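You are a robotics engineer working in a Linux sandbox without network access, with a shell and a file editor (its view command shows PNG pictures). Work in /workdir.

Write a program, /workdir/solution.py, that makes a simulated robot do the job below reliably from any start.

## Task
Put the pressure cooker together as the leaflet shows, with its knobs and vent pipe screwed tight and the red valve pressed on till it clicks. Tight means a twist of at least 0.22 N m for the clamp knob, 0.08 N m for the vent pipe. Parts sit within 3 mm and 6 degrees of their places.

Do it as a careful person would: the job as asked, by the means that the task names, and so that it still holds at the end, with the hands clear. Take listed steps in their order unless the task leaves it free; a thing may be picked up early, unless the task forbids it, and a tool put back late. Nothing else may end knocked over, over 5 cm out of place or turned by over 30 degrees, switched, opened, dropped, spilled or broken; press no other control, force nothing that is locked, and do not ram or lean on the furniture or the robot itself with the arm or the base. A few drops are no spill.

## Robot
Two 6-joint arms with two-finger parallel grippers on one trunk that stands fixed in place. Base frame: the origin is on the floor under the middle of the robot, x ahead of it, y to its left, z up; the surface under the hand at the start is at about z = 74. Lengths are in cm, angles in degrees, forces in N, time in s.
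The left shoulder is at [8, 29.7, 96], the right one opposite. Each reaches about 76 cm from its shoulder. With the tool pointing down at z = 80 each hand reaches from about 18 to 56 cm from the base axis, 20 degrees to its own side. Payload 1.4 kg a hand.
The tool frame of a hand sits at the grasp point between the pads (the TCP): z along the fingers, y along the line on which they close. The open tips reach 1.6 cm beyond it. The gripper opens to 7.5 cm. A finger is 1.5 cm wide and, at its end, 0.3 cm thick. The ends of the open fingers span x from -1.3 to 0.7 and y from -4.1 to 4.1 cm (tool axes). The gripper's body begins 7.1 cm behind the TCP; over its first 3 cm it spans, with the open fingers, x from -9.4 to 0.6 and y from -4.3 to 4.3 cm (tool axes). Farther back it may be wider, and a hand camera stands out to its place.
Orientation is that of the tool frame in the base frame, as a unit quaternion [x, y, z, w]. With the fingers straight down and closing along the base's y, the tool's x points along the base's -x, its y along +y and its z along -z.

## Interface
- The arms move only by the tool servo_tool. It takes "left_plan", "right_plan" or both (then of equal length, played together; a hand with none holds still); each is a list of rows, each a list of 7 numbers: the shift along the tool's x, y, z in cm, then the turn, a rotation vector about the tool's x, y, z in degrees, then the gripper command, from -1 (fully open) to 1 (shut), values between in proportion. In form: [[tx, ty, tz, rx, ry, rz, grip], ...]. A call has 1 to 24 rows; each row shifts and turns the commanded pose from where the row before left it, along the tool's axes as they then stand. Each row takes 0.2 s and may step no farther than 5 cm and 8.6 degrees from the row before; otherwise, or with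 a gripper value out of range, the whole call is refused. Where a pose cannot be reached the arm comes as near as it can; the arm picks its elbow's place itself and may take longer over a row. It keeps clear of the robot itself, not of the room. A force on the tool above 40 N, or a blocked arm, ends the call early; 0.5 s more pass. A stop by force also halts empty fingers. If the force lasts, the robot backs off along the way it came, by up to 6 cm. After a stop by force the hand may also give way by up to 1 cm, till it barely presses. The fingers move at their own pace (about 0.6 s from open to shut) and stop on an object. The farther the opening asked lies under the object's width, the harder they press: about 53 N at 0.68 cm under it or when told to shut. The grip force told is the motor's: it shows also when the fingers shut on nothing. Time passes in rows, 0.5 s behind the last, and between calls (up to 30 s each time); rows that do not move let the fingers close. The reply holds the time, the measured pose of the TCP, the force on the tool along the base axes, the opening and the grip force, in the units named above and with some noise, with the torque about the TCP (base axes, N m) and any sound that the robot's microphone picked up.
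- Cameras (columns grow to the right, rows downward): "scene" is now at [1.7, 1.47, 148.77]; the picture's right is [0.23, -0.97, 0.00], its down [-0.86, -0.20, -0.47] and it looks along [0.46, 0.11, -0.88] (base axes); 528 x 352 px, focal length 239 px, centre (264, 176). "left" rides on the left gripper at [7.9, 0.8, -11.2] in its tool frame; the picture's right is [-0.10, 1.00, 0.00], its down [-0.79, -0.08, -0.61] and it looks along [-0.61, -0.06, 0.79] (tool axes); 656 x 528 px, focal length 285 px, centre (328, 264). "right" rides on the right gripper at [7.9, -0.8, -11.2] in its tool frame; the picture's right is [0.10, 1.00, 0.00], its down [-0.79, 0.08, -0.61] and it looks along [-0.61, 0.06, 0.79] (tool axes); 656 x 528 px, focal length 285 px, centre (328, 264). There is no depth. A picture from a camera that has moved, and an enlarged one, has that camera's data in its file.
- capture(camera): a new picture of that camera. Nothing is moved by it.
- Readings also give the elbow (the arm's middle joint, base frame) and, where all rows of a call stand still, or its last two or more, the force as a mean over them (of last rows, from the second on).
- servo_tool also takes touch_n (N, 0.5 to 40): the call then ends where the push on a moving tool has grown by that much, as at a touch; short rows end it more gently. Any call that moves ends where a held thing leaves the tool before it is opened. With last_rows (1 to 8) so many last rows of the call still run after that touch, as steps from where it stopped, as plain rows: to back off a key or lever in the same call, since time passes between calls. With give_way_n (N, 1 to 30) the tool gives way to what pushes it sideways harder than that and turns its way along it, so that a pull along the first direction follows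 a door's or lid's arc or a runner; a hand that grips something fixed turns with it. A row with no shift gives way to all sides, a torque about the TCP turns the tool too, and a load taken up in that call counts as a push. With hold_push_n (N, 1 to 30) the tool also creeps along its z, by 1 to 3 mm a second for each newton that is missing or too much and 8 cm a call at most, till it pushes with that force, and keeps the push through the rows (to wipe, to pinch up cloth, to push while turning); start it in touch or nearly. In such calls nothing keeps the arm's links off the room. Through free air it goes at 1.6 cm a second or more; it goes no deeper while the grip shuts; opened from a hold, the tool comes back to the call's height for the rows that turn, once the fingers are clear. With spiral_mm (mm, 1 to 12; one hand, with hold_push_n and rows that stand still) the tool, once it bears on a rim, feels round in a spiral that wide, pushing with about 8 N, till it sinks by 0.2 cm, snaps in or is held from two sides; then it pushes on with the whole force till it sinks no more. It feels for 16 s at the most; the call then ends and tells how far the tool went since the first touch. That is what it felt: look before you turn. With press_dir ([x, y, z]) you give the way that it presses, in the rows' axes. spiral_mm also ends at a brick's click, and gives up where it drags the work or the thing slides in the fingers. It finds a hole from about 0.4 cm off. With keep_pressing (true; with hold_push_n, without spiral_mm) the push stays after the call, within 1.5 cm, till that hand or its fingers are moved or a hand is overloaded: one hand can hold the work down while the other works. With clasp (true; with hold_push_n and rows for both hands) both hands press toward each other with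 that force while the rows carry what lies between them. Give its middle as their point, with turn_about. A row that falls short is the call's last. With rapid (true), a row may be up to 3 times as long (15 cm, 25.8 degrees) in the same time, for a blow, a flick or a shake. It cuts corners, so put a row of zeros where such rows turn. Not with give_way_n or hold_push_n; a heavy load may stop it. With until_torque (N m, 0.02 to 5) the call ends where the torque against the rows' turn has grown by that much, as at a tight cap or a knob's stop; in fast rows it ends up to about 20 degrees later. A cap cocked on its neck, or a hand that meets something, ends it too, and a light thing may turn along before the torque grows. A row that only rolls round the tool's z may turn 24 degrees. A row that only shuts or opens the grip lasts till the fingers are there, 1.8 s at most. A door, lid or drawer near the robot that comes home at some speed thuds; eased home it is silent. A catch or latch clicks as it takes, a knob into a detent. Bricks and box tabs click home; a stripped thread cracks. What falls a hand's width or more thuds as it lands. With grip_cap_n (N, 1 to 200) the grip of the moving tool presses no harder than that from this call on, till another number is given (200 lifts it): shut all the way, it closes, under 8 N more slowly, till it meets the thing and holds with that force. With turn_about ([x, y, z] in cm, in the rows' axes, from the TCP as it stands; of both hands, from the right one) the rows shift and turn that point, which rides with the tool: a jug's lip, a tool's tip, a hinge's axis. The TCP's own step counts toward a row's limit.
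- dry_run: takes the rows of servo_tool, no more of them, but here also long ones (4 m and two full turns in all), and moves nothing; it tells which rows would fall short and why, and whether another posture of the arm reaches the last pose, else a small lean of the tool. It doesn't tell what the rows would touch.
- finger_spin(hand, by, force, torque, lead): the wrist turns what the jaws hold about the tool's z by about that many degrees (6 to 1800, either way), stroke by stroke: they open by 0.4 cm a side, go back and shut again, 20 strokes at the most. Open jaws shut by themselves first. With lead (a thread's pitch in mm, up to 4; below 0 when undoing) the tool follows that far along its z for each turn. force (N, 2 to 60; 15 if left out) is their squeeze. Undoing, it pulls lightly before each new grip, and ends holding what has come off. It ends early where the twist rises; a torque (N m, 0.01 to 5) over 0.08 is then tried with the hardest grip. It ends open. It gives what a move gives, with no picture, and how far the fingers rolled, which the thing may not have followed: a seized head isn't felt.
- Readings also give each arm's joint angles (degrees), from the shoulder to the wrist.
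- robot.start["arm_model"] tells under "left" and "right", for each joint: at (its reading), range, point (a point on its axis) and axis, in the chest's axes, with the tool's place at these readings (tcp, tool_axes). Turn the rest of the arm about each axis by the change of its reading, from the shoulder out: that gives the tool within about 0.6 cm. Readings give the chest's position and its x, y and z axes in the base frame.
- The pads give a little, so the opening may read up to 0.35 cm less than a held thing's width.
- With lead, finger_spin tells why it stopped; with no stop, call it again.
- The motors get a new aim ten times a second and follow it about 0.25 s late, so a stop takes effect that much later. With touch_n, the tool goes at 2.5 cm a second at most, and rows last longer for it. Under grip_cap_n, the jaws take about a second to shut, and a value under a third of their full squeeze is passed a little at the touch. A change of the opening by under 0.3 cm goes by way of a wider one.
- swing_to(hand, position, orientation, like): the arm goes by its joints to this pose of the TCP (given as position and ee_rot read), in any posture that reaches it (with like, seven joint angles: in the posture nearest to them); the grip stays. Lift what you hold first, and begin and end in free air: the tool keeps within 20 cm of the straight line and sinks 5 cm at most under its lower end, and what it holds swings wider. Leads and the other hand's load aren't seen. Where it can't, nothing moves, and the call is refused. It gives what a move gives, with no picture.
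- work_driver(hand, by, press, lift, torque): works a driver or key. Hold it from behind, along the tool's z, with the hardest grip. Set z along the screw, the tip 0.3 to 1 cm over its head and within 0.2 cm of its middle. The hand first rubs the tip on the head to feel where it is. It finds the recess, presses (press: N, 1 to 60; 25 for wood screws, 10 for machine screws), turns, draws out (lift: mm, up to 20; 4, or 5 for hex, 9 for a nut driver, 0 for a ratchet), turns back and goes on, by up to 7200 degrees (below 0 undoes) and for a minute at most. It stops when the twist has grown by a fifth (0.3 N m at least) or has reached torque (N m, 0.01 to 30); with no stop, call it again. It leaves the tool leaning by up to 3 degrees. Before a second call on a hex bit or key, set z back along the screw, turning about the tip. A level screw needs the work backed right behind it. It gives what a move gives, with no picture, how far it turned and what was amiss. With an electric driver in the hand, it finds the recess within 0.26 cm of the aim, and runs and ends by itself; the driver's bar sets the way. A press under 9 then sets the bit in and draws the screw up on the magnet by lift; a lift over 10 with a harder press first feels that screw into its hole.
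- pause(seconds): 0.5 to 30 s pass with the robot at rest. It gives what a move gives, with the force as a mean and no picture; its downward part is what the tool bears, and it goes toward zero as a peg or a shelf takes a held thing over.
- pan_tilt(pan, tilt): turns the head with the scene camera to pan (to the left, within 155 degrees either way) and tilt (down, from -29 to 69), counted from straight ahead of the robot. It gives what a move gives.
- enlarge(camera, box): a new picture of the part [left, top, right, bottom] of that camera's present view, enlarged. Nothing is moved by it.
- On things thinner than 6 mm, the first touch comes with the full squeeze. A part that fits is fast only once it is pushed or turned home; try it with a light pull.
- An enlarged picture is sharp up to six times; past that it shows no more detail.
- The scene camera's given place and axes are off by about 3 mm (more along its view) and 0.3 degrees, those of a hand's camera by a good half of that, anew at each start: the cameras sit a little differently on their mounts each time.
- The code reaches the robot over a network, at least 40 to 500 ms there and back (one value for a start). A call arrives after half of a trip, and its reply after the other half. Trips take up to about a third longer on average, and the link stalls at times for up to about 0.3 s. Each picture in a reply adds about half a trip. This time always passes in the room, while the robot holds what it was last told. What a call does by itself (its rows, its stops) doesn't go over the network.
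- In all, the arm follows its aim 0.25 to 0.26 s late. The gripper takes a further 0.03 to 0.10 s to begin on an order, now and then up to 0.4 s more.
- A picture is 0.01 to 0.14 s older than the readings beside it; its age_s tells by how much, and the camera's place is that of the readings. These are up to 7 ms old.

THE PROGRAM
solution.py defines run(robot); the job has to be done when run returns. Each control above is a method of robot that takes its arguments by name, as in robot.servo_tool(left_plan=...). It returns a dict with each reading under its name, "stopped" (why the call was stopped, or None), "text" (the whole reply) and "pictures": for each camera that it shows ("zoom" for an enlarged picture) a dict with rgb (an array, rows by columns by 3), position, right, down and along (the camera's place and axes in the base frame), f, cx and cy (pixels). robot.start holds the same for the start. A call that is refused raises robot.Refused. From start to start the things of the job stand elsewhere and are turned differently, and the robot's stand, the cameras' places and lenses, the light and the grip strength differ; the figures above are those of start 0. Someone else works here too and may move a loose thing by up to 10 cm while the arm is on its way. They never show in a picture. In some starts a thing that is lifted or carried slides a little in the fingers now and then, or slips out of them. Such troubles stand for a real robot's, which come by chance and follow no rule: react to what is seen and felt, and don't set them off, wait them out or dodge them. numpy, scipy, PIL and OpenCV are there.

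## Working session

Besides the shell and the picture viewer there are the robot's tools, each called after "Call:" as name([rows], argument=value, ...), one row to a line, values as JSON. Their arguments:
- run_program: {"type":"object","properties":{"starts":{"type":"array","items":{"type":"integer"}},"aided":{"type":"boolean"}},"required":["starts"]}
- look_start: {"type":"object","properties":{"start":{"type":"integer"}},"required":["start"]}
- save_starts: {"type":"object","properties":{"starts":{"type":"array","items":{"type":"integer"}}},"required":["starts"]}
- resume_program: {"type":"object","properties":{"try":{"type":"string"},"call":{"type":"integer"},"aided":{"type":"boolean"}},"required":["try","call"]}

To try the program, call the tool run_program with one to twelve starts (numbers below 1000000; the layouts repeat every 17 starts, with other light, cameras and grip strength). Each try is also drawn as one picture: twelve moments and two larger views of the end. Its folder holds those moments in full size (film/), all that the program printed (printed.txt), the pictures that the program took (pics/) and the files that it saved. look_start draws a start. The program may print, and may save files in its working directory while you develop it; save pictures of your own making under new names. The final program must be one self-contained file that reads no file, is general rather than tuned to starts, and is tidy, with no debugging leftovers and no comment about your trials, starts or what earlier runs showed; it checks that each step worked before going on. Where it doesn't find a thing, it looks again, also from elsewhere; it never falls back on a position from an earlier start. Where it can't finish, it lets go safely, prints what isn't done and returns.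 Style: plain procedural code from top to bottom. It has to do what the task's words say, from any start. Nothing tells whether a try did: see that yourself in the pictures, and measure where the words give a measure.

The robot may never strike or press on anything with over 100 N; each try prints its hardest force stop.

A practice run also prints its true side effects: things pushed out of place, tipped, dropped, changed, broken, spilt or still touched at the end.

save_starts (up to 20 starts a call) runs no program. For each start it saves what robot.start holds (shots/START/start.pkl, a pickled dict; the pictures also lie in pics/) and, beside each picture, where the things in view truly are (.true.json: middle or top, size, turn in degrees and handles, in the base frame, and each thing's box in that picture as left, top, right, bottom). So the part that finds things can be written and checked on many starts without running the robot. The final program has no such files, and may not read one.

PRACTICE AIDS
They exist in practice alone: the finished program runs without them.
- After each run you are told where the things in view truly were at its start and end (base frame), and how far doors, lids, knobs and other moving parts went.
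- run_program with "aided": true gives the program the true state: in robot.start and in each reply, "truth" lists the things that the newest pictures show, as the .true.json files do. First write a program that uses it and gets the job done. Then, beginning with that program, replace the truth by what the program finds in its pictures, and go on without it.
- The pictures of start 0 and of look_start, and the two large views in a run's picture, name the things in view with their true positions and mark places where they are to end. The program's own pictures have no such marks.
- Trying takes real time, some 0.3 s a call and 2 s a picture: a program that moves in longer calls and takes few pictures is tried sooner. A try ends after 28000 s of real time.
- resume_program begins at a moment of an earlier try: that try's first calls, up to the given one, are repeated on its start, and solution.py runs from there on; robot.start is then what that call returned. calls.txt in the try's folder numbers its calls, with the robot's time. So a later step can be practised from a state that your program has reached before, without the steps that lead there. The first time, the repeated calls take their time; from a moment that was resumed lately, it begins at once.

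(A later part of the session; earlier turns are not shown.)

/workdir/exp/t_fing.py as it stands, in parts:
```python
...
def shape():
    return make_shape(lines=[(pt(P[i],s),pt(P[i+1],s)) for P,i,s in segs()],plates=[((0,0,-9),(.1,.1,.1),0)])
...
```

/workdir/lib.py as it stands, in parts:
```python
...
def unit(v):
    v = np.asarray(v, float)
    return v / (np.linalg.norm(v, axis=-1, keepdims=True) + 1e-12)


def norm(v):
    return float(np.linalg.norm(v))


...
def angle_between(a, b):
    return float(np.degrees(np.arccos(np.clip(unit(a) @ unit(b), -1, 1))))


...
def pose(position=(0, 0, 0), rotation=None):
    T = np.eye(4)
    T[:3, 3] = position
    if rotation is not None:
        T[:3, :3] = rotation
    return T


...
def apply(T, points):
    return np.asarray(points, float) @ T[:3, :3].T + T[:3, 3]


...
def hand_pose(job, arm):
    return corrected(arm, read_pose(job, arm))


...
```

Call:
run_program(starts=[1020,1022,1024,1026,1027,1028,1030,1031,1033,1034,1035,1036])

```text
start 1020: the program ran to its end; ended at 320 s after 218 calls; force stops 0; side effects: cooker seal on the floor; picture: runs/038_start1020/film.png
truly, at the start (base frame, cm): pressure cooker pot middle [51.5, 5.1, 81.5], turned -90.0 degrees; steamer basket middle [40.5, -16.9, 79.1], turned -90.0 degrees; sealing ring middle [57.0, -28.9, 76.4], turned -90.0 degrees; pressure cooker lid middle [63.6, 38.0, 77.9], turned -141.0 degrees; pressure weight middle [43.5, 49.9, 75.4], turned 179.0 degrees; clamp knob middle [40.0, 34.2, 76.5], turned 130.0 degrees; clamp knob middle [34.2, 27.3, 76.5], turned -5.0 degrees; vent pipe middle [31.2, 34.6, 76.0], turned -17.0 degrees; safety valve middle [44.4, 38.3, 76.1], turned 61.0 degrees; draining board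 middle [49.5, 3.1, 75.0], turned -90.0 degrees
truly, at the end (base frame, cm): pressure cooker pot middle [47.3, 6.8, 81.5], turned -90.0 degrees; steamer basket middle [47.2, 6.9, 79.6], turned -64.0 degrees; sealing ring middle [43.6, -57.4, 0.4], turned -141.0 degrees; pressure cooker lid middle [63.6, 38.0, 77.9], turned -141.0 degrees; pressure weight middle [43.5, 49.9, 75.4], turned 179.0 degrees; clamp knob middle [40.0, 34.2, 76.5], turned 131.0 degrees; clamp knob middle [34.2, 27.3, 76.5], turned -5.0 degrees; vent pipe middle [31.2, 34.6, 76.0], turned -17.0 degrees; safety valve middle [44.4, 38.3, 76.1], turned 61.0 degrees; serving tray middle [-1.4, 85.6, 75.0], turned 0.0 degrees
Trying again: the right arm was stopped in row 7 (right hand): the held thing left the tool.
Trying again: the right arm was stopped in row 10 (right hand): the held thing left the tool.
Stopped: the ring is nowhere to be seen. Not done: ring laid in, lid put on, left knob put on, right knob put on, left knob run down, right knob tightened, left knob tightened, right knob retightened, left knob retightened, vent pipe put on, vent pipe tightened, valve pressed on, weight put on.

start 1022: the program ran to its end; ended at 1363 s after 815 calls; force stops 0; side effects: none; picture: runs/038_start1022/film.png
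truly, at the start (base frame, cm): pressure cooker pot middle [55.0, 1.6, 81.5], turned -90.0 degrees; steamer basket middle [44.0, -20.4, 79.1], turned -90.0 degrees; sealing ring middle [60.5, -32.4, 76.4], turned -90.0 degrees; pressure cooker lid middle [59.5, 30.1, 77.9], turned -90.0 degrees; pressure weight middle [38.3, 36.4, 76.6], turned -122.0 degrees; clamp knob middle [40.0, 43.3, 76.5], turned 18.0 degrees; clamp knob middle [36.3, 21.4, 76.5], turned 50.0 degrees; vent pipe middle [39.4, 15.5, 77.2], turned -22.0 degrees; safety valve middle [37.5, 11.6, 76.1], turned 140.0 degrees; draining board middle [53.0, -0.4, 75.0], turned -90.0 degrees
truly, at the end (base frame, cm): pressure cooker pot middle [48.4, 7.6, 81.5], turned -101.0 degrees; sealing ring middle [48.4, 7.7, 85.1], turned -77.0 degrees; pressure cooker lid middle [48.5, 7.6, 87.6], turned -101.0 degrees; pressure weight middle [52.8, 6.8, 91.1], turned -156.0 degrees; clamp knob middle [46.4, -2.6, 87.3], turned -176.0 degrees; clamp knob middle [50.4, 17.8, 87.3], turned -36.0 degrees; vent pipe middle [52.8, 6.8, 89.3], turned -78.0 degrees; safety valve middle [44.2, 8.5, 88.1], turned -177.0 degrees; serving tray middle [2.1, 82.1, 75.0], turned 0.0 degrees
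The cooker is assembled.

start 1024: the program ran to its end; ended at 1457 s after 898 calls; force stops 0; side effects: none; picture: runs/038_start1024/film.png
truly, at the start (base frame, cm): pressure cooker pot middle [51.5, 5.1, 81.5], turned -90.0 degrees; steamer basket middle [40.5, -16.9, 79.1], turned -90.0 degrees; sealing ring middle [57.0, -28.9, 76.4], turned -90.0 degrees; pressure cooker lid middle [56.0, 33.6, 77.9], turned -90.0 degrees; pressure weight middle [30.7, 20.6, 75.4], turned -55.0 degrees; clamp knob middle [35.8, 43.3, 76.5], turned -54.0 degrees; clamp knob middle [33.3, 37.7, 76.5], turned -52.0 degrees; vent pipe middle [31.0, 30.3, 76.0], turned -118.0 degrees; safety valve middle [30.1, 1.2, 75.0], turned -110.0 degrees; draining board middle [49.5, 3.1, 75.0], turned -90.0 degrees
truly, at the end (base frame, cm): pressure cooker pot middle [48.2, 6.8, 81.5], turned -102.0 degrees; sealing ring middle [48.1, 6.7, 85.1], turned -117.0 degrees; pressure cooker lid middle [48.1, 6.7, 87.6], turned -102.0 degrees; pressure weight middle [52.5, 5.7, 91.1], turned -60.0 degrees; clamp knob middle [46.1, -3.4, 87.3], turned 113.0 degrees; clamp knob middle [50.3, 16.9, 87.3], turned 126.0 degrees; vent pipe middle [52.4, 5.8, 89.3], turned 38.0 degrees; safety valve middle [43.8, 7.7, 88.1], turned -70.0 degrees; serving tray middle [-1.4, 85.6, 75.0], turned 0.0 degrees
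Trying again: the left arm was stopped in row 7 (left hand): the held thing left the tool.
The cooker is assembled.

start 1026: the program ran to its end; ended at 1555 s after 924 calls; force stops 0; side effects: none; picture: runs/038_start1026/film.png
truly, at the start (base frame, cm): pressure cooker pot middle [48.0, 8.6, 81.5], turned -90.0 degrees; steamer basket middle [37.0, -13.4, 79.1], turned -90.0 degrees; sealing ring middle [53.5, -25.4, 76.4], turned -90.0 degrees; pressure cooker lid middle [52.5, 37.1, 77.9], turned -90.0 degrees; pressure weight middle [27.5, 15.1, 75.4], turned 175.0 degrees; clamp knob middle [31.3, 45.5, 76.5], turned 147.0 degrees; clamp knob middle [27.6, 34.7, 75.6], turned 125.0 degrees; vent pipe middle [27.4, 26.1, 76.0], turned -28.0 degrees; safety valve middle [33.1, 32.4, 76.1], turned 123.0 degrees; draining board middle [46.0, 6.6, 75.0], turned -90.0 degrees
truly, at the end (base frame, cm): pressure cooker pot middle [48.0, 9.3, 81.5], turned -104.0 degrees; sealing ring middle [48.1, 9.4, 85.1], turned -96.0 degrees; pressure cooker lid middle [48.1, 9.3, 87.6], turned -104.0 degrees; pressure weight middle [52.4, 8.2, 91.1], turned 79.0 degrees; clamp knob middle [45.6, -0.8, 87.3], turned -57.0 degrees; clamp knob middle [50.5, 19.4, 87.3], turned -49.0 degrees; vent pipe middle [52.3, 8.3, 89.3], turned -47.0 degrees; safety valve middle [43.8, 10.4, 88.2], turned 101.0 degrees
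Trying again: the left arm was stopped in row 9 (left hand): the held thing left the tool.
Trying again: the left arm was stopped in row 15 (left hand): the held thing left the tool.
The cooker is assembled.

start 1027: the program ran to its end; ended at 1347 s after 1023 calls; force stops 0; side effects: none; picture: runs/038_start1027/film.png
truly, at the start (base frame, cm): pressure cooker pot middle [62.1, -5.5, 81.5], turned -90.0 degrees; steamer basket middle [47.7, -27.5, 79.1], turned -137.0 degrees; sealing ring middle [67.6, -39.5, 76.4], turned -90.0 degrees; pressure cooker lid middle [66.6, 23.0, 77.9], turned -90.0 degrees; pressure weight middle [41.1, -18.2, 75.4], turned -125.0 degrees; clamp knob middle [46.6, 16.8, 76.5], turned -85.0 degrees; clamp knob middle [53.1, 37.7, 75.5], turned -142.0 degrees; vent pipe middle [50.4, 10.3, 77.2], turned -159.0 degrees; safety valve middle [43.6, 34.7, 76.1], turned 90.0 degrees; serving tray middle [9.2, 75.0, 75.0], turned 0.0 degrees
truly, at the end (base frame, cm): pressure cooker pot middle [52.3, 3.8, 81.5], turned -114.0 degrees; sealing ring middle [52.4, 3.7, 85.1], turned -64.0 degrees; pressure cooker lid middle [52.4, 3.8, 87.6], turned -114.0 degrees; pressure weight middle [56.4, 2.0, 91.1], turned -117.0 degrees; clamp knob middle [56.5, 13.3, 87.3], turned 175.0 degrees; clamp knob middle [48.1, -5.7, 87.3], turned -48.0 degrees; vent pipe middle [56.4, 2.0, 89.3], turned -172.0 degrees; safety valve middle [48.4, 5.6, 88.1], turned 58.0 degrees; serving tray middle [9.2, 75.0, 75.0], turned 0.0 degrees
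The cooker is assembled.

start 1028: the program ran to its end; ended at 1157 s after 785 calls; force stops 0; side effects: none; picture: runs/038_start1028/film.png
truly, at the start (base frame, cm): pressure cooker pot middle [55.0, 1.6, 81.5], turned -90.0 degrees; steamer basket middle [44.0, -20.4, 79.1], turned -90.0 degrees; sealing ring middle [60.5, -32.4, 76.4], turned -90.0 degrees; pressure cooker lid middle [63.3, 38.7, 77.9], turned -178.0 degrees; pressure weight middle [40.6, 20.9, 76.6], turned 45.0 degrees; clamp knob middle [38.3, 40.9, 76.5], turned -4.0 degrees; clamp knob middle [49.8, 24.6, 76.5], turned -24.0 degrees; vent pipe middle [34.7, 24.6, 76.0], turned 160.0 degrees; safety valve middle [42.8, 33.2, 76.1], turned -147.0 degrees; draining board middle [53.0, -0.4, 75.0], turned -90.0 degrees
truly, at the end (base frame, cm): pressure cooker pot middle [44.7, 3.9, 81.5], turned -104.0 degrees; sealing ring middle [44.7, 3.8, 85.1], turned -44.0 degrees; pressure cooker lid middle [44.6, 4.0, 87.6], turned -104.0 degrees; pressure weight middle [48.9, 2.8, 91.1], turned 26.0 degrees; clamp knob middle [42.1, -6.2, 87.3], turned 180.0 degrees; clamp knob middle [47.2, 14.0, 87.3], turned -104.0 degrees; vent pipe middle [48.9, 2.9, 89.3], turned 140.0 degrees; safety valve middle [40.3, 5.1, 88.1], turned -169.0 degrees; serving tray middle [2.1, 82.1, 75.0], turned 0.0 degrees
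The cooker is assembled.

start 1030: the program ran to its end; ended at 1311 s after 719 calls; force stops 0; side effects: none; picture: runs/038_start1030/film.png
truly, at the start (base frame, cm): pressure cooker pot middle [55.0, 1.6, 81.5], turned -90.0 degrees; steamer basket middle [44.0, -20.4, 79.1], turned -90.0 degrees; sealing ring middle [60.5, -32.4, 76.4], turned -90.0 degrees; pressure cooker lid middle [59.5, 30.1, 77.9], turned -90.0 degrees; pressure weight middle [33.3, 33.0, 75.4], turned -92.0 degrees; clamp knob middle [46.6, 45.0, 75.6], turned 74.0 degrees; clamp knob middle [40.8, 21.7, 76.5], turned 73.0 degrees; vent pipe middle [34.4, 23.0, 76.0], turned -50.0 degrees; safety valve middle [33.9, -10.8, 75.0], turned -8.0 degrees; draining board middle [53.0, -0.4, 75.0], turned -90.0 degrees
truly, at the end (base frame, cm): pressure cooker pot middle [46.6, 4.5, 81.5], turned -104.0 degrees; sealing ring middle [46.5, 4.5, 85.1], turned -73.0 degrees; pressure cooker lid middle [46.6, 4.6, 87.6], turned -105.0 degrees; pressure weight middle [50.8, 3.5, 91.1], turned -18.0 degrees; clamp knob middle [49.1, 14.6, 87.3], turned 144.0 degrees; clamp knob middle [44.0, -5.6, 87.3], turned -76.0 degrees; vent pipe middle [50.9, 3.5, 89.3], turned -65.0 degrees; safety valve middle [42.3, 5.7, 88.1], turned 2.0 degrees; serving tray middle [2.1, 82.1, 75.0], turned 0.0 degrees
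The cooker is assembled.

start 1031: the program ran to its end; ended at 1346 s after 818 calls; force stops 0; side effects: none; picture: runs/038_start1031/film.png
truly, at the start (base frame, cm): pressure cooker pot middle [48.0, 8.6, 81.5], turned -90.0 degrees; steamer basket middle [37.0, -13.4, 79.1], turned -90.0 degrees; sealing ring middle [53.5, -25.4, 76.4], turned -90.0 degrees; pressure cooker lid middle [52.5, 37.1, 77.9], turned -90.0 degrees; pressure weight middle [29.3, 25.7, 76.6], turned -44.0 degrees; clamp knob middle [34.0, 57.7, 75.3], turned 145.0 degrees; clamp knob middle [40.4, 53.7, 75.3], turned -130.0 degrees; vent pipe middle [27.5, 14.4, 76.0], turned -44.0 degrees; safety valve middle [27.7, 45.4, 75.0], turned 166.0 degrees; draining board middle [46.0, 6.6, 75.0], turned -90.0 degrees
truly, at the end (base frame, cm): pressure cooker pot middle [47.7, 8.7, 81.5], turned -103.0 degrees; sealing ring middle [47.7, 8.6, 85.1], turned -125.0 degrees; pressure cooker lid middle [47.7, 8.7, 87.6], turned -103.0 degrees; pressure weight middle [52.0, 7.8, 91.1], turned -20.0 degrees; clamp knob middle [45.4, -1.5, 87.3], turned 143.0 degrees; clamp knob middle [50.1, 18.8, 87.3], turned 98.0 degrees; vent pipe middle [52.0, 7.7, 89.3], turned -79.0 degrees; safety valve middle [43.4, 9.7, 88.1], turned 153.0 degrees
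The cooker is assembled.

start 1033: the program ran to its end; ended at 1203 s after 797 calls; force stops 0; side effects: none; picture: runs/038_start1033/film.png
truly, at the start (base frame, cm): pressure cooker pot middle [58.6, 5.1, 81.5], turned -90.0 degrees; steamer basket middle [47.6, -16.9, 79.1], turned -90.0 degrees; sealing ring middle [64.1, -28.9, 76.4], turned -90.0 degrees; pressure cooker lid middle [68.3, 34.9, 77.9], turned -40.0 degrees; pressure weight middle [41.1, 28.8, 76.6], turned -62.0 degrees; clamp knob middle [41.4, 18.5, 76.5], turned 129.0 degrees; clamp knob middle [44.3, 43.1, 76.5], turned 149.0 degrees; vent pipe middle [48.6, 46.5, 77.2], turned 135.0 degrees; safety valve middle [38.3, 14.8, 75.0], turned -49.0 degrees; draining board middle [56.6, 3.1, 75.0], turned -90.0 degrees
truly, at the end (base frame, cm): pressure cooker pot middle [48.9, 7.0, 81.5], turned -105.0 degrees; sealing ring middle [48.8, 7.1, 85.1], turned -61.0 degrees; pressure cooker lid middle [48.9, 6.9, 87.6], turned -106.0 degrees; pressure weight middle [53.2, 5.8, 91.1], turned -92.0 degrees; clamp knob middle [46.1, -3.1, 87.3], turned -30.0 degrees; clamp knob middle [51.6, 17.0, 87.3], turned 29.0 degrees; vent pipe middle [53.2, 5.8, 89.3], turned 75.0 degrees; safety valve middle [44.7, 8.1, 88.1], turned -58.0 degrees; serving tray middle [5.6, 85.6, 75.0], turned 0.0 degrees
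Trying again: the valve has slipped.
The cooker is assembled.

start 1034: the program ran to its end; ended at 1261 s after 780 calls; force stops 0; side effects: none; picture: runs/038_start1034/film.png
truly, at the start (base frame, cm): pressure cooker pot middle [62.1, 1.6, 81.5], turned -90.0 degrees; steamer basket middle [47.4, -22.8, 79.1], turned 42.0 degrees; sealing ring middle [67.6, -32.4, 76.4], turned -90.0 degrees; pressure cooker lid middle [66.6, 30.1, 77.9], turned -90.0 degrees; pressure weight middle [43.4, 23.1, 76.6], turned -53.0 degrees; clamp knob middle [43.1, 38.5, 76.5], turned 64.0 degrees; clamp knob middle [49.0, 18.7, 76.5], turned 77.0 degrees; vent pipe middle [52.4, 45.6, 76.0], turned -58.0 degrees; safety valve middle [45.2, 13.6, 76.1], turned 0.0 degrees; draining board middle [60.1, -0.4, 75.0], turned -90.0 degrees
truly, at the end (base frame, cm): pressure cooker pot middle [48.6, 5.8, 81.5], turned -130.0 degrees; sealing ring middle [48.6, 5.9, 85.1], turned -86.0 degrees; pressure cooker lid middle [48.6, 5.9, 87.6], turned -131.0 degrees; pressure weight middle [51.9, 3.1, 91.1], turned -77.0 degrees; clamp knob middle [55.4, 13.7, 87.3], turned -51.0 degrees; clamp knob middle [41.9, -2.1, 87.3], turned -85.0 degrees; vent pipe middle [51.9, 3.0, 89.3], turned -136.0 degrees; safety valve middle [45.2, 8.7, 88.0], turned -11.0 degrees; serving tray middle [9.2, 82.1, 75.0], turned 0.0 degrees
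The cooker is assembled.

start 1035: the program ran to its end; ended at 1425 s after 809 calls; force stops 0; side effects: none; picture: runs/038_start1035/film.png
truly, at the start (base frame, cm): pressure cooker pot middle [51.5, 5.1, 81.5], turned -90.0 degrees; steamer basket middle [40.5, -16.9, 79.1], turned -90.0 degrees; sealing ring middle [57.0, -28.9, 76.4], turned -90.0 degrees; pressure cooker lid middle [56.0, 33.6, 77.9], turned -90.0 degrees; pressure weight middle [34.7, 19.2, 76.6], turned -180.0 degrees; clamp knob middle [33.8, 48.6, 75.4], turned -44.0 degrees; clamp knob middle [31.3, 29.3, 75.5], turned -87.0 degrees; vent pipe middle [43.8, 49.1, 76.0], turned -51.0 degrees; safety valve middle [30.3, -4.2, 75.0], turned -30.0 degrees; draining board middle [49.5, 3.1, 75.0], turned -90.0 degrees
truly, at the end (base frame, cm): pressure cooker pot middle [49.1, 6.8, 81.5], turned -106.0 degrees; sealing ring middle [49.1, 6.8, 85.1], turned -129.0 degrees; pressure cooker lid middle [49.1, 6.9, 87.6], turned -106.0 degrees; pressure weight middle [53.4, 5.7, 91.1], turned 175.0 degrees; clamp knob middle [46.3, -3.2, 87.3], turned 96.0 degrees; clamp knob middle [51.9, 16.8, 87.3], turned 55.0 degrees; vent pipe middle [53.4, 5.7, 89.3], turned -145.0 degrees; safety valve middle [44.9, 8.1, 88.1], turned 37.0 degrees; serving tray middle [-1.4, 85.6, 75.0], turned 0.0 degrees
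Trying again: the knob is not where it was.
The cooker is assembled.

start 1036: the program ran to its end; ended at 1212 s after 810 calls; force stops 0; side effects: none; picture: runs/038_start1036/film.png
truly, at the start (base frame, cm): pressure cooker pot middle [62.1, 1.6, 81.5], turned -90.0 degrees; steamer basket middle [47.0, -20.1, 79.1], turned 124.0 degrees; sealing ring middle [67.6, -32.4, 76.4], turned -90.0 degrees; pressure cooker lid middle [66.6, 30.1, 77.9], turned -90.0 degrees; pressure weight middle [44.3, 20.6, 76.6], turned 98.0 degrees; clamp knob middle [45.8, 38.2, 76.5], turned -112.0 degrees; clamp knob middle [49.6, 30.6, 76.5], turned -90.0 degrees; vent pipe middle [41.6, 16.1, 76.0], turned -103.0 degrees; safety valve middle [40.7, 24.2, 75.0], turned 63.0 degrees; draining board middle [60.1, -0.4, 75.0], turned -90.0 degrees
truly, at the end (base frame, cm): pressure cooker pot middle [52.8, 5.3, 81.5], turned -118.0 degrees; sealing ring middle [52.8, 5.3, 85.1], turned -67.0 degrees; pressure cooker lid middle [52.8, 5.3, 87.6], turned -118.0 degrees; pressure weight middle [56.7, 3.2, 91.1], turned 85.0 degrees; clamp knob middle [47.9, -3.9, 87.3], turned 64.0 degrees; clamp knob middle [57.6, 14.5, 87.3], turned 152.0 degrees; vent pipe middle [56.7, 3.2, 89.3], turned -138.0 degrees; safety valve middle [48.9, 7.3, 88.1], turned 44.0 degrees; serving tray middle [9.2, 82.1, 75.0], turned 0.0 degrees
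The cooker is assembled.
```

View /workdir/runs/038_start1020/film.png

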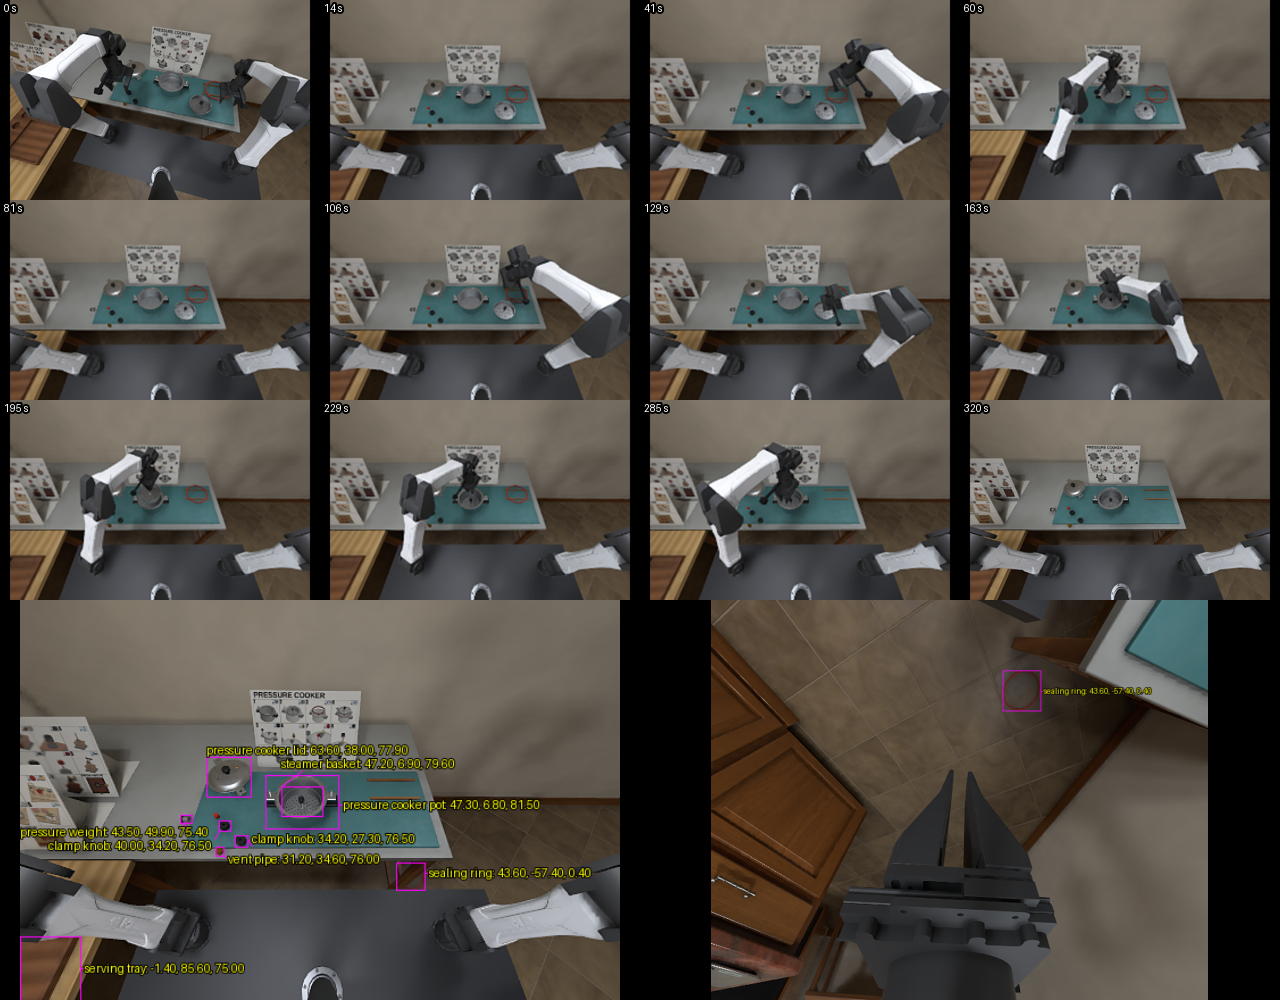

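```bash
cd /workdir; md5sum solution.py; ls runs/038_start1020 runs/038_start1020/film; ls runs/038_start1020/pics | tail -90 | grep png | tr '\n' ' '; sed -n 75,150p runs/038_start1020/calls.txt | tr '\n' ';'
```

```text
faed277c8ea5c704518b4aec240aa28a  solution.py
runs/038_start1020:
calls.txt
film
film.png
pics
printed.txt
solution.py

runs/038_start1020/film:
00_0s.png
01_14s.png
02_41s.png
03_60s.png
04_81s.png
05_106s.png
06_129s.png
07_163s.png
08_195s.png
09_229s.png
10_285s.png
11_320s.png
179_zoom.png 184_zoom.png 185_zoom.png 186_zoom.png 190_right.png 192_right.png 194_right.png 197_right.png 203_zoom.png 204_zoom.png 205_zoom.png 206_zoom.png 207_zoom.png 209_left.png 211_left.png 212_zoom.png 213_zoom.png 215_left.png 216_left.png 217_zoom.png 218_zoom.png 220_left.png 221_left.png 222_zoom.png 223_zoom.png 226_left.png 227_left.png 228_zoom.png 229_zoom.png 232_right.png 233_right.png 234_zoom.png 235_zoom.png 238_right.png 239_right.png 240_zoom.png 241_zoom.png 243_right.png 244_right.png 245_zoom.png 246_zoom.png 248_right.png 249_right.png 250_zoom.png 251_zoom.png 75 127.6 s capture;76 129.2 s servo_tool;77 130.5 s servo_tool;78 130.8 s capture;79 135.0 s servo_tool;80 135.3 s capture;81 135.8 s enlarge;82 137.9 s servo_tool;83 138.2 s capture;84 138.8 s enlarge;85 144.1 s servo_tool;86 145.1 s servo_tool;87 145.4 s capture;88 145.9 s enlarge;89 147.7 s servo_tool;90 148.7 s servo_tool;91 149.8 s servo_tool;92 150.9 s servo_tool;93 151.5 s capture;94 152.1 s enlarge;95 153.8 s servo_tool;96 154.8 s servo_tool;97 155.1 s capture;98 155.6 s enlarge;99 157.8 s servo_tool;100 159.1 s servo_tool;101 160.6 s servo_tool;102 160.9 s capture;103 161.4 s enlarge;104 163.2 s servo_tool;105 164.7 s servo_tool;106 170.5 s servo_tool;107 172.5 s servo_tool;108 172.8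 s enlarge;109 173.3 s enlarge;110 173.8 s enlarge;111 177.2 s servo_tool;112 183.4 s servo_tool;113 183.8 s capture;114 186.2 s servo_tool;115 186.6 s capture;116 189.1 s servo_tool;117 189.6 s capture;118 191.3 s servo_tool;119 192.6 s servo_tool;120 192.9 s capture;121 195.1 s servo_tool;122 195.5 s capture;123 195.9 s enlarge;124 197.8 s servo_tool;125 198.1 s capture;126 198.6 s enlarge;127 200.1 s servo_tool;128 200.5 s capture;129 201.0 s enlarge;130 202.7 s servo_tool;131 203.0 s capture;132 203.5 s enlarge;133 205.2 s servo_tool;134 205.5 s capture;135 206.0 s enlarge;136 211.3 s servo_tool;137 212.3 s servo_tool;138 213.3 s servo_tool;139 213.7 s capture;140 214.2 s enlarge;141 215.8 s servo_tool;142 216.8 s servo_tool;143 217.9 s servo_tool;144 219.0 s servo_tool;145 219.3 s capture;146 219.8 s enlarge;147 221.8 s servo_tool;148 223.4 s servo_tool;149 224.9 s servo_tool;150 225.2 s capture;
```

```bash
cd /workdir && sed -n 150,185p runs/038_start1020/calls.txt | tr '\n' ';'; cat > exp/t_carry.py <<'E'
"""Prints the carry paths of held things in the kinematic mock."""
import sys; args=sys.argv[1:]; sys.argv=sys.argv[:1]
src=open('/workdir/exp/t_plan.py').read()
head,tail=src.split("for n in map(int,sys.argv[1:]):")
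exec(head)
lib.dev_note=lambda *a:None
oldw=lib.way_to
def way_to(job,arm,target):
    path=oldw(job,arm,target)
    if arm.held:
        P=np.array([apply(T@arm.hold,arm.held.shape.middle) for T in [hand_pose(job,arm)]+path])
        b=job.things['board'].pose[:2,3]
        inside=np.minimum(P[:,0]-(b[0]-17),P[:,1]-(b[1]-44))
        line=unit((P[-1]-P[0])[:2]); dev=np.abs((P[:,:2]-P[0,:2])@[line[1],-line[0]]).max()
        v=np.linalg.norm(np.diff(P,axis=0),axis=1)/0.2
        tilt=max(angle_between((T@arm.hold)[:3,2],(path[-1]@arm.hold)[:3,2]) for T in path)
        print(f'  {arm.held.kind:7s}{arm.side:6s} rows {len(path):2d} from {P[0].round(0)} to {P[-1].round(0)} top {P[:,2].max():.0f} off-line {dev:.1f} inside start {inside[0]:.0f} min {inside.min():.0f} vmax {v.max():.0f} tilt {tilt:.0f}')
        if arm.held.kind=='ring' and 'P' in os.environ: print(P.round(0).tolist())
    return path
lib.way_to=way_to
import os
sys.argv+=args
exec("for n in map(int,sys.argv[1:]):"+tail)
E
(P=1 timeout 400 python3 exp/t_carry.py 0 11 7 > /tmp/c1.txt 2>&1 & P=1 timeout 400 python3 exp/t_carry.py 2 6 14 > /tmp/c2.txt 2>&1; wait); cat /tmp/c1.txt /tmp/c2.txt | cut -c1-420
```

```text
150 225.2 s capture;151 225.7 s enlarge;152 227.4 s servo_tool;153 228.9 s servo_tool;154 234.5 s servo_tool;155 234.8 s enlarge;156 235.3 s enlarge;157 235.8 s enlarge;158 238.7 s servo_tool;159 243.3 s servo_tool;160 243.7 s capture;161 246.0 s servo_tool;162 246.3 s capture;163 248.4 s servo_tool;164 248.8 s capture;165 250.3 s servo_tool;166 251.8 s servo_tool;167 252.1 s capture;168 255.7 s servo_tool;169 257.0 s servo_tool;170 258.5 s servo_tool;171 262.8 s servo_tool;172 263.1 s enlarge;173 263.6 s enlarge;174 264.0 s enlarge;175 265.4 s enlarge;176 266.2 s enlarge;177 270.3 s servo_tool;178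 270.6 s capture;179 271.3 s capture;180 272.1 s enlarge;181 272.8 s enlarge;182 275.1 s servo_tool;183 275.4 s capture;184 276.2 s capture;185 277.1 s enlarge;LAYOUT 0
   drawn [51.5  5.1 75.2] -> [46.7  6.1 75.2]
  basket right  rows 12 from [ 40. -17.  82.] to [47.  6. 91.] top 95 off-line 2.1 inside start 8 min 8 vmax 18 tilt 0
  ring   right  rows 17 from [ 57. -29.  79.] to [47.  6. 87.] top 93 off-line 3.1 inside start 12 min 12 vmax 18 tilt 2
[[57.0, -29.0, 79.0], [57.0, -29.0, 83.0], [57.0, -29.0, 86.0], [57.0, -29.0, 89.0], [57.0, -29.0, 93.0], [57.0, -25.0, 93.0], [57.0, -22.0, 93.0], [56.0, -18.0, 93.0], [56.0, -15.0, 93.0], [55.0, -12.0, 93.0], [54.0, -8.0, 93.0], [53.0, -5.0, 93.0], [52.0, -2.0, 93.0], [50.0, 1.0, 93.0], [49.0, 3.0, 93.0], [47.0, 6.0, 93.0], [47.0, 6.0, 90.0], [47.0, 6.0, 87.0]]
  lid    left   rows 17 from [64. 38. 81.] to [47.  6. 92.] top 94 off-line 2.2 inside start 31 min 14 vmax 19 tilt 11
  knob   left   rows 18 from [40. 34. 79.] to [47. 16. 91.] top 93 off-line 1.2 inside start 8 min 8 vmax 17 tilt 3
  knob   left   rows 15 from [34. 27. 79.] to [47. -4. 91.] top 96 off-line 4.7 inside start 2 min 2 vmax 19 tilt 1
  vent   left   rows  3 from [31. 35. 79.] to [37. 25. 80.] top 80 off-line 0.5 inside start -1 min -1 vmax 19 tilt 0
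  vent   left   rows 12 from [37. 25. 80.] to [51.  6. 92.] top 96 off-line 2.1 inside start 4 min 4 vmax 19 tilt 0
  valve  left   rows 14 from [44. 38. 79.] to [42.  6. 91.] top 93 off-line 3.3 inside start 12 min 10 vmax 19 tilt 0
  weight left   rows 21 from [44. 50. 78.] to [36. 25. 79.] top 81 off-line 3.7 inside start 11 min 4 vmax 14 tilt 97
  weight left   rows 11 from [36. 25. 80.] to [51.  6. 94.] top 96 off-line 2.1 inside start 4 min 4 vmax 19 tilt 0
The cooker is assembled.
   calls 415 cpu 42 robot s 782
LAYOUT 11
  basket left   rows 11 from [ 37. -13.  82.] to [48.  9. 91.] top 94 off-line 1.6 inside start 8 min 8 vmax 19 tilt 2
  ring   right  rows 16 from [ 53. -25.  79.] to [48.  9. 87.] top 93 off-line 2.9 inside start 12 min 12 vmax 18 tilt 3
[[53.0, -25.0, 79.0], [54.0, -25.0, 83.0], [54.0, -25.0, 86.0], [54.0, -25.0, 89.0], [53.0, -25.0, 93.0], [54.0, -22.0, 93.0], [54.0, -18.0, 93.0], [54.0, -15.0, 93.0], [54.0, -11.0, 93.0], [54.0, -8.0, 93.0], [53.0, -4.0, 93.0], [52.0, -1.0, 93.0], [51.0, 2.0, 93.0], [50.0, 6.0, 93.0], [48.0, 9.0, 93.0], [48.0, 9.0, 90.0], [48.0, 9.0, 87.0]]
  lid    left   rows 13 from [52. 37. 81.] to [48.  9. 92.] top 94 off-line 2.0 inside start 23 min 19 vmax 18 tilt 1
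  knob   left   rows 34 from [34. 58. 78.] to [33. -4. 80.] top 97 off-line 12.2 inside start 5 min 4 vmax 19 tilt 84
  knob   right  rows 24 from [33. -4. 80.] to [33. -4. 79.] top 90 off-line 2.1 inside start 4 min 2 vmax 17 tilt 93
  knob   left   rows 13 from [33. -4. 79.] to [48. 19. 91.] top 93 off-line 1.6 inside start 4 min 4 vmax 19 tilt 3
  knob   left   rows 22 from [40. 54. 78.] to [48. -2. 91.] top 93 off-line 9.8 inside start 11 min 11 vmax 19 tilt 2
  vent   left   rows 10 from [27. 14. 79.] to [33. -4. 80.] top 86 off-line 1.9 inside start -2 min -2 vmax 19 tilt 0
  vent   left   rows 12 from [33. -4. 80.] to [52.  9. 92.] top 94 off-line 1.8 inside start 4 min 4 vmax 18 tilt 0
  valve  left   rows 24 from [28. 45. 78.] to [33. -4. 79.] top 91 off-line 11.8 inside start -1 min -1 vmax 19 tilt 2
  valve  left   rows 12 from [33. -4. 79.] to [44.  9. 91.] top 93 off-line 0.8 inside start 4 min 4 vmax 18 tilt 0
  weight left   rows 12 from [29. 26. 80.] to [52.  9. 94.] top 95 off-line 2.9 inside start 0 min 0 vmax 18 tilt 2
The cooker is assembled.
   calls 457 cpu 81 robot s 838
LAYOUT 7
  knob   left   rows  3 from [47. 17. 79.] to [47. 27. 79.] top 79 off-line 0.3 inside start 4 min 4 vmax 16 tilt 0
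  vent   left   rows  8 from [50. 10. 80.] to [49. 33. 80.] top 82 off-line 1.6 inside start 7 min 6 vmax 19 tilt 0
   drawn [62.1 -5.5 75.2] -> [51.3  3.5 75.2]
  basket right  rows 14 from [ 48. -28.  82.] to [51.  4. 91.] top 95 off-line 3.5 inside start 5 min 5 vmax 19 tilt 0
  ring   right  rows 17 from [ 68. -39.  79.] to [51.  4. 87.] top 90 off-line 4.9 inside start 12 min 8 vmax 19 tilt 0
[[68.0, -39.0, 79.0], [68.0, -40.0, 83.0], [68.0, -40.0, 86.0], [68.0, -39.0, 90.0], [68.0, -36.0, 90.0], [68.0, -32.0, 90.0], [67.0, -28.0, 90.0], [67.0, -25.0, 90.0], [66.0, -21.0, 90.0], [65.0, -18.0, 90.0], [63.0, -14.0, 90.0], [62.0, -11.0, 90.0], [60.0, -8.0, 90.0], [58.0, -5.0, 90.0], [56.0, -2.0, 90.0], [54.0, 1.0, 90.0], [51.0, 4.0, 90.0], [51.0, 4.0, 87.0]]
  lid    left   rows 12 from [67. 23. 81.] to [51.  4. 92.] top 95 off-line 1.7 inside start 23 min 8 vmax 19 tilt 2
  knob   left   rows 14 from [47. 27. 79.] to [51. 14. 91.] top 93 off-line 0.7 inside start 4 min 4 vmax 17 tilt 2
  knob   left   rows 21 from [53. 38. 79.] to [51. -7. 91.] top 96 off-line 4.3 inside start 10 min 8 vmax 19 tilt 13
  vent   left   rows 12 from [49. 33. 80.] to [56.  4. 92.] top 92 off-line 3.1 inside start 6 min 6 vmax 19 tilt 0
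  valve  left   rows 14 from [44. 35. 79.] to [47.  4. 91.] top 94 off-line 3.8 inside start 0 min 0 vmax 19 tilt 0
  weight left   rows 13 from [ 41. -18.  78.] to [56.  3. 94.] top 96 off-line 1.2 inside start -2 min -2 vmax 19 tilt 4
The cooker is assembled.
   calls 444 cpu 40 robot s 820
LAYOUT 2
  vent   left   rows  4 from [39. 15. 80.] to [44. 30. 80.] top 80 off-line 0.6 inside start 3 min 3 vmax 19 tilt 1
  valve  left   rows 12 from [38. 12. 79.] to [47. 38. 79.] top 84 off-line 2.7 inside start 2 min 2 vmax 19 tilt 0
   drawn [55.   1.6 75.2] -> [47.2  6.6 75.2]
  basket right  rows 13 from [ 44. -20.  82.] to [47.  7. 91.] top 95 off-line 2.8 inside start 8 min 8 vmax 18 tilt 0
  ring   right  rows 17 from [ 61. -32.  79.] to [47.  7. 87.] top 93 off-line 3.9 inside start 12 min 11 vmax 20 tilt 2
[[61.0, -32.0, 79.0], [61.0, -32.0, 83.0], [61.0, -32.0, 86.0], [61.0, -32.0, 90.0], [60.0, -32.0, 93.0], [60.0, -28.0, 93.0], [60.0, -25.0, 93.0], [60.0, -21.0, 93.0], [59.0, -17.0, 93.0], [58.0, -13.0, 93.0], [57.0, -10.0, 93.0], [55.0, -6.0, 93.0], [54.0, -3.0, 93.0], [52.0, 1.0, 93.0], [50.0, 4.0, 93.0], [47.0, 7.0, 93.0], [47.0, 7.0, 90.0], [47.0, 7.0, 87.0]]
  lid    left   rows 13 from [59. 30. 81.] to [47.  7. 92.] top 94 off-line 1.8 inside start 23 min 11 vmax 18 tilt 2
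  knob   left   rows 20 from [40. 43. 79.] to [47. 17. 91.] top 93 off-line 2.2 inside start 4 min 4 vmax 17 tilt 3
  knob   left   rows 13 from [36. 21. 79.] to [47. -4. 91.] top 95 off-line 2.8 inside start 0 min 0 vmax 19 tilt 2
  vent   left   rows 10 from [44. 30. 80.] to [52.  7. 92.] top 92 off-line 2.3 inside start 8 min 8 vmax 19 tilt 0
  valve  left   rows 14 from [47. 38. 79.] to [43.  7. 91.] top 93 off-line 2.8 inside start 11 min 7 vmax 18 tilt 0
  weight left   rows 14 from [38. 36. 80.] to [52.  7. 94.] top 95 off-line 4.4 inside start 2 min 2 vmax 19 tilt 0
The cooker is assembled.
   calls 427 cpu 47 robot s 793
LAYOUT 6
  basket left   rows 11 from [ 37. -13.  82.] to [48.  9. 91.] top 94 off-line 1.6 inside start 8 min 8 vmax 19 tilt 2
  ring   right  rows 16 from [ 53. -25.  79.] to [48.  9. 87.] top 93 off-line 2.9 inside start 12 min 12 vmax 18 tilt 3
[[53.0, -25.0, 79.0], [54.0, -25.0, 83.0], [54.0, -25.0, 86.0], [54.0, -25.0, 89.0], [53.0, -25.0, 93.0], [54.0, -22.0, 93.0], [54.0, -18.0, 93.0], [54.0, -15.0, 93.0], [54.0, -11.0, 93.0], [54.0, -8.0, 93.0], [53.0, -4.0, 93.0], [52.0, -1.0, 93.0], [51.0, 2.0, 93.0], [50.0, 6.0, 93.0], [48.0, 9.0, 93.0], [48.0, 9.0, 90.0], [48.0, 9.0, 87.0]]
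  lid    left   rows 13 from [53. 37. 81.] to [48.  9. 92.] top 94 off-line 2.0 inside start 24 min 19 vmax 18 tilt 1
  knob   left   rows 21 from [31. 45. 79.] to [48. 19. 91.] top 94 off-line 3.9 inside start 2 min 2 vmax 18 tilt 3
  knob   left   rows 33 from [28. 35. 79.] to [33. -4. 79.] top 91 off-line 8.0 inside start -1 min -1 vmax 18 tilt 62
  knob   right  rows  8 from [33. -4. 79.] to [48. -2. 91.] top 91 off-line 0.9 inside start 4 min 4 vmax 18 tilt 1
  vent   left   rows 22 from [27. 26. 79.] to [33. -4. 80.] top 89 off-line 5.6 inside start -2 min -2 vmax 15 tilt 2
  vent   left   rows 12 from [33. -4. 80.] to [52.  9. 92.] top 94 off-line 1.8 inside start 4 min 4 vmax 18 tilt 0
  valve  left   rows 11 from [33. 32. 79.] to [44.  9. 91.] top 91 off-line 3.2 inside start 4 min 4 vmax 19 tilt 0
  weight right  rows 11 from [28. 15. 78.] to [33. -4. 79.] top 79 off-line 1.9 inside start -2 min -2 vmax 10 tilt 0
  weight left   rows 13 from [33. -4. 80.] to [52.  9. 94.] top 96 off-line 1.8 inside start 4 min 4 vmax 18 tilt 0
The cooker is assembled.
   calls 442 cpu 61 robot s 812
LAYOUT 14
  knob   left   rows  4 from [49. 19. 79.] to [48. 31. 79.] top 79 off-line 0.4 inside start 6 min 5 vmax 15 tilt 0
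  valve  left   rows  9 from [45. 14. 79.] to [51. 39. 79.] top 81 off-line 2.0 inside start 2 min 2 vmax 19 tilt 0
   drawn [62.1  1.6 75.2] -> [51.3  4.6 75.2]
  basket right  rows 13 from [ 47. -23.  82.] to [51.  5. 91.] top 95 off-line 2.7 inside start 4 min 4 vmax 19 tilt 0
  ring   right  rows 17 from [ 68. -32.  79.] to [51.  5. 87.] top 93 off-line 3.4 inside start 12 min 8 vmax 19 tilt 2
[[68.0, -32.0, 79.0], [68.0, -32.0, 83.0], [68.0, -32.0, 86.0], [68.0, -32.0, 90.0], [67.0, -32.0, 93.0], [67.0, -28.0, 93.0], [66.0, -25.0, 93.0], [65.0, -21.0, 93.0], [64.0, -17.0, 93.0], [63.0, -14.0, 93.0], [62.0, -10.0, 93.0], [60.0, -7.0, 93.0], [58.0, -4.0, 93.0], [56.0, -1.0, 93.0], [54.0, 2.0, 93.0], [51.0, 5.0, 93.0], [51.0, 5.0, 90.0], [51.0, 5.0, 87.0]]
  lid    left   rows 14 from [67. 30. 81.] to [51.  5. 92.] top 95 off-line 2.4 inside start 24 min 8 vmax 18 tilt 2
  knob   left   rows 17 from [43. 38. 79.] to [51. 15. 91.] top 93 off-line 2.2 inside start -0 min -0 vmax 17 tilt 3
  knob   left   rows 16 from [48. 31. 79.] to [51. -6. 91.] top 94 off-line 4.6 inside start 5 min 5 vmax 18 tilt 1
  vent   left   rows 16 from [52. 46. 79.] to [56.  5. 92.] top 92 off-line 4.1 inside start 9 min 9 vmax 18 tilt 2
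  valve  left   rows 15 from [51. 39. 79.] to [47.  5. 91.] top 93 off-line 3.3 inside start 8 min 4 vmax 18 tilt 0
  weight left   rows 11 from [43. 23. 80.] to [56.  5. 94.] top 95 off-line 1.8 inside start 0 min 0 vmax 18 tilt 0
The cooker is assembled.
   calls 452 cpu 46 robot s 820
```

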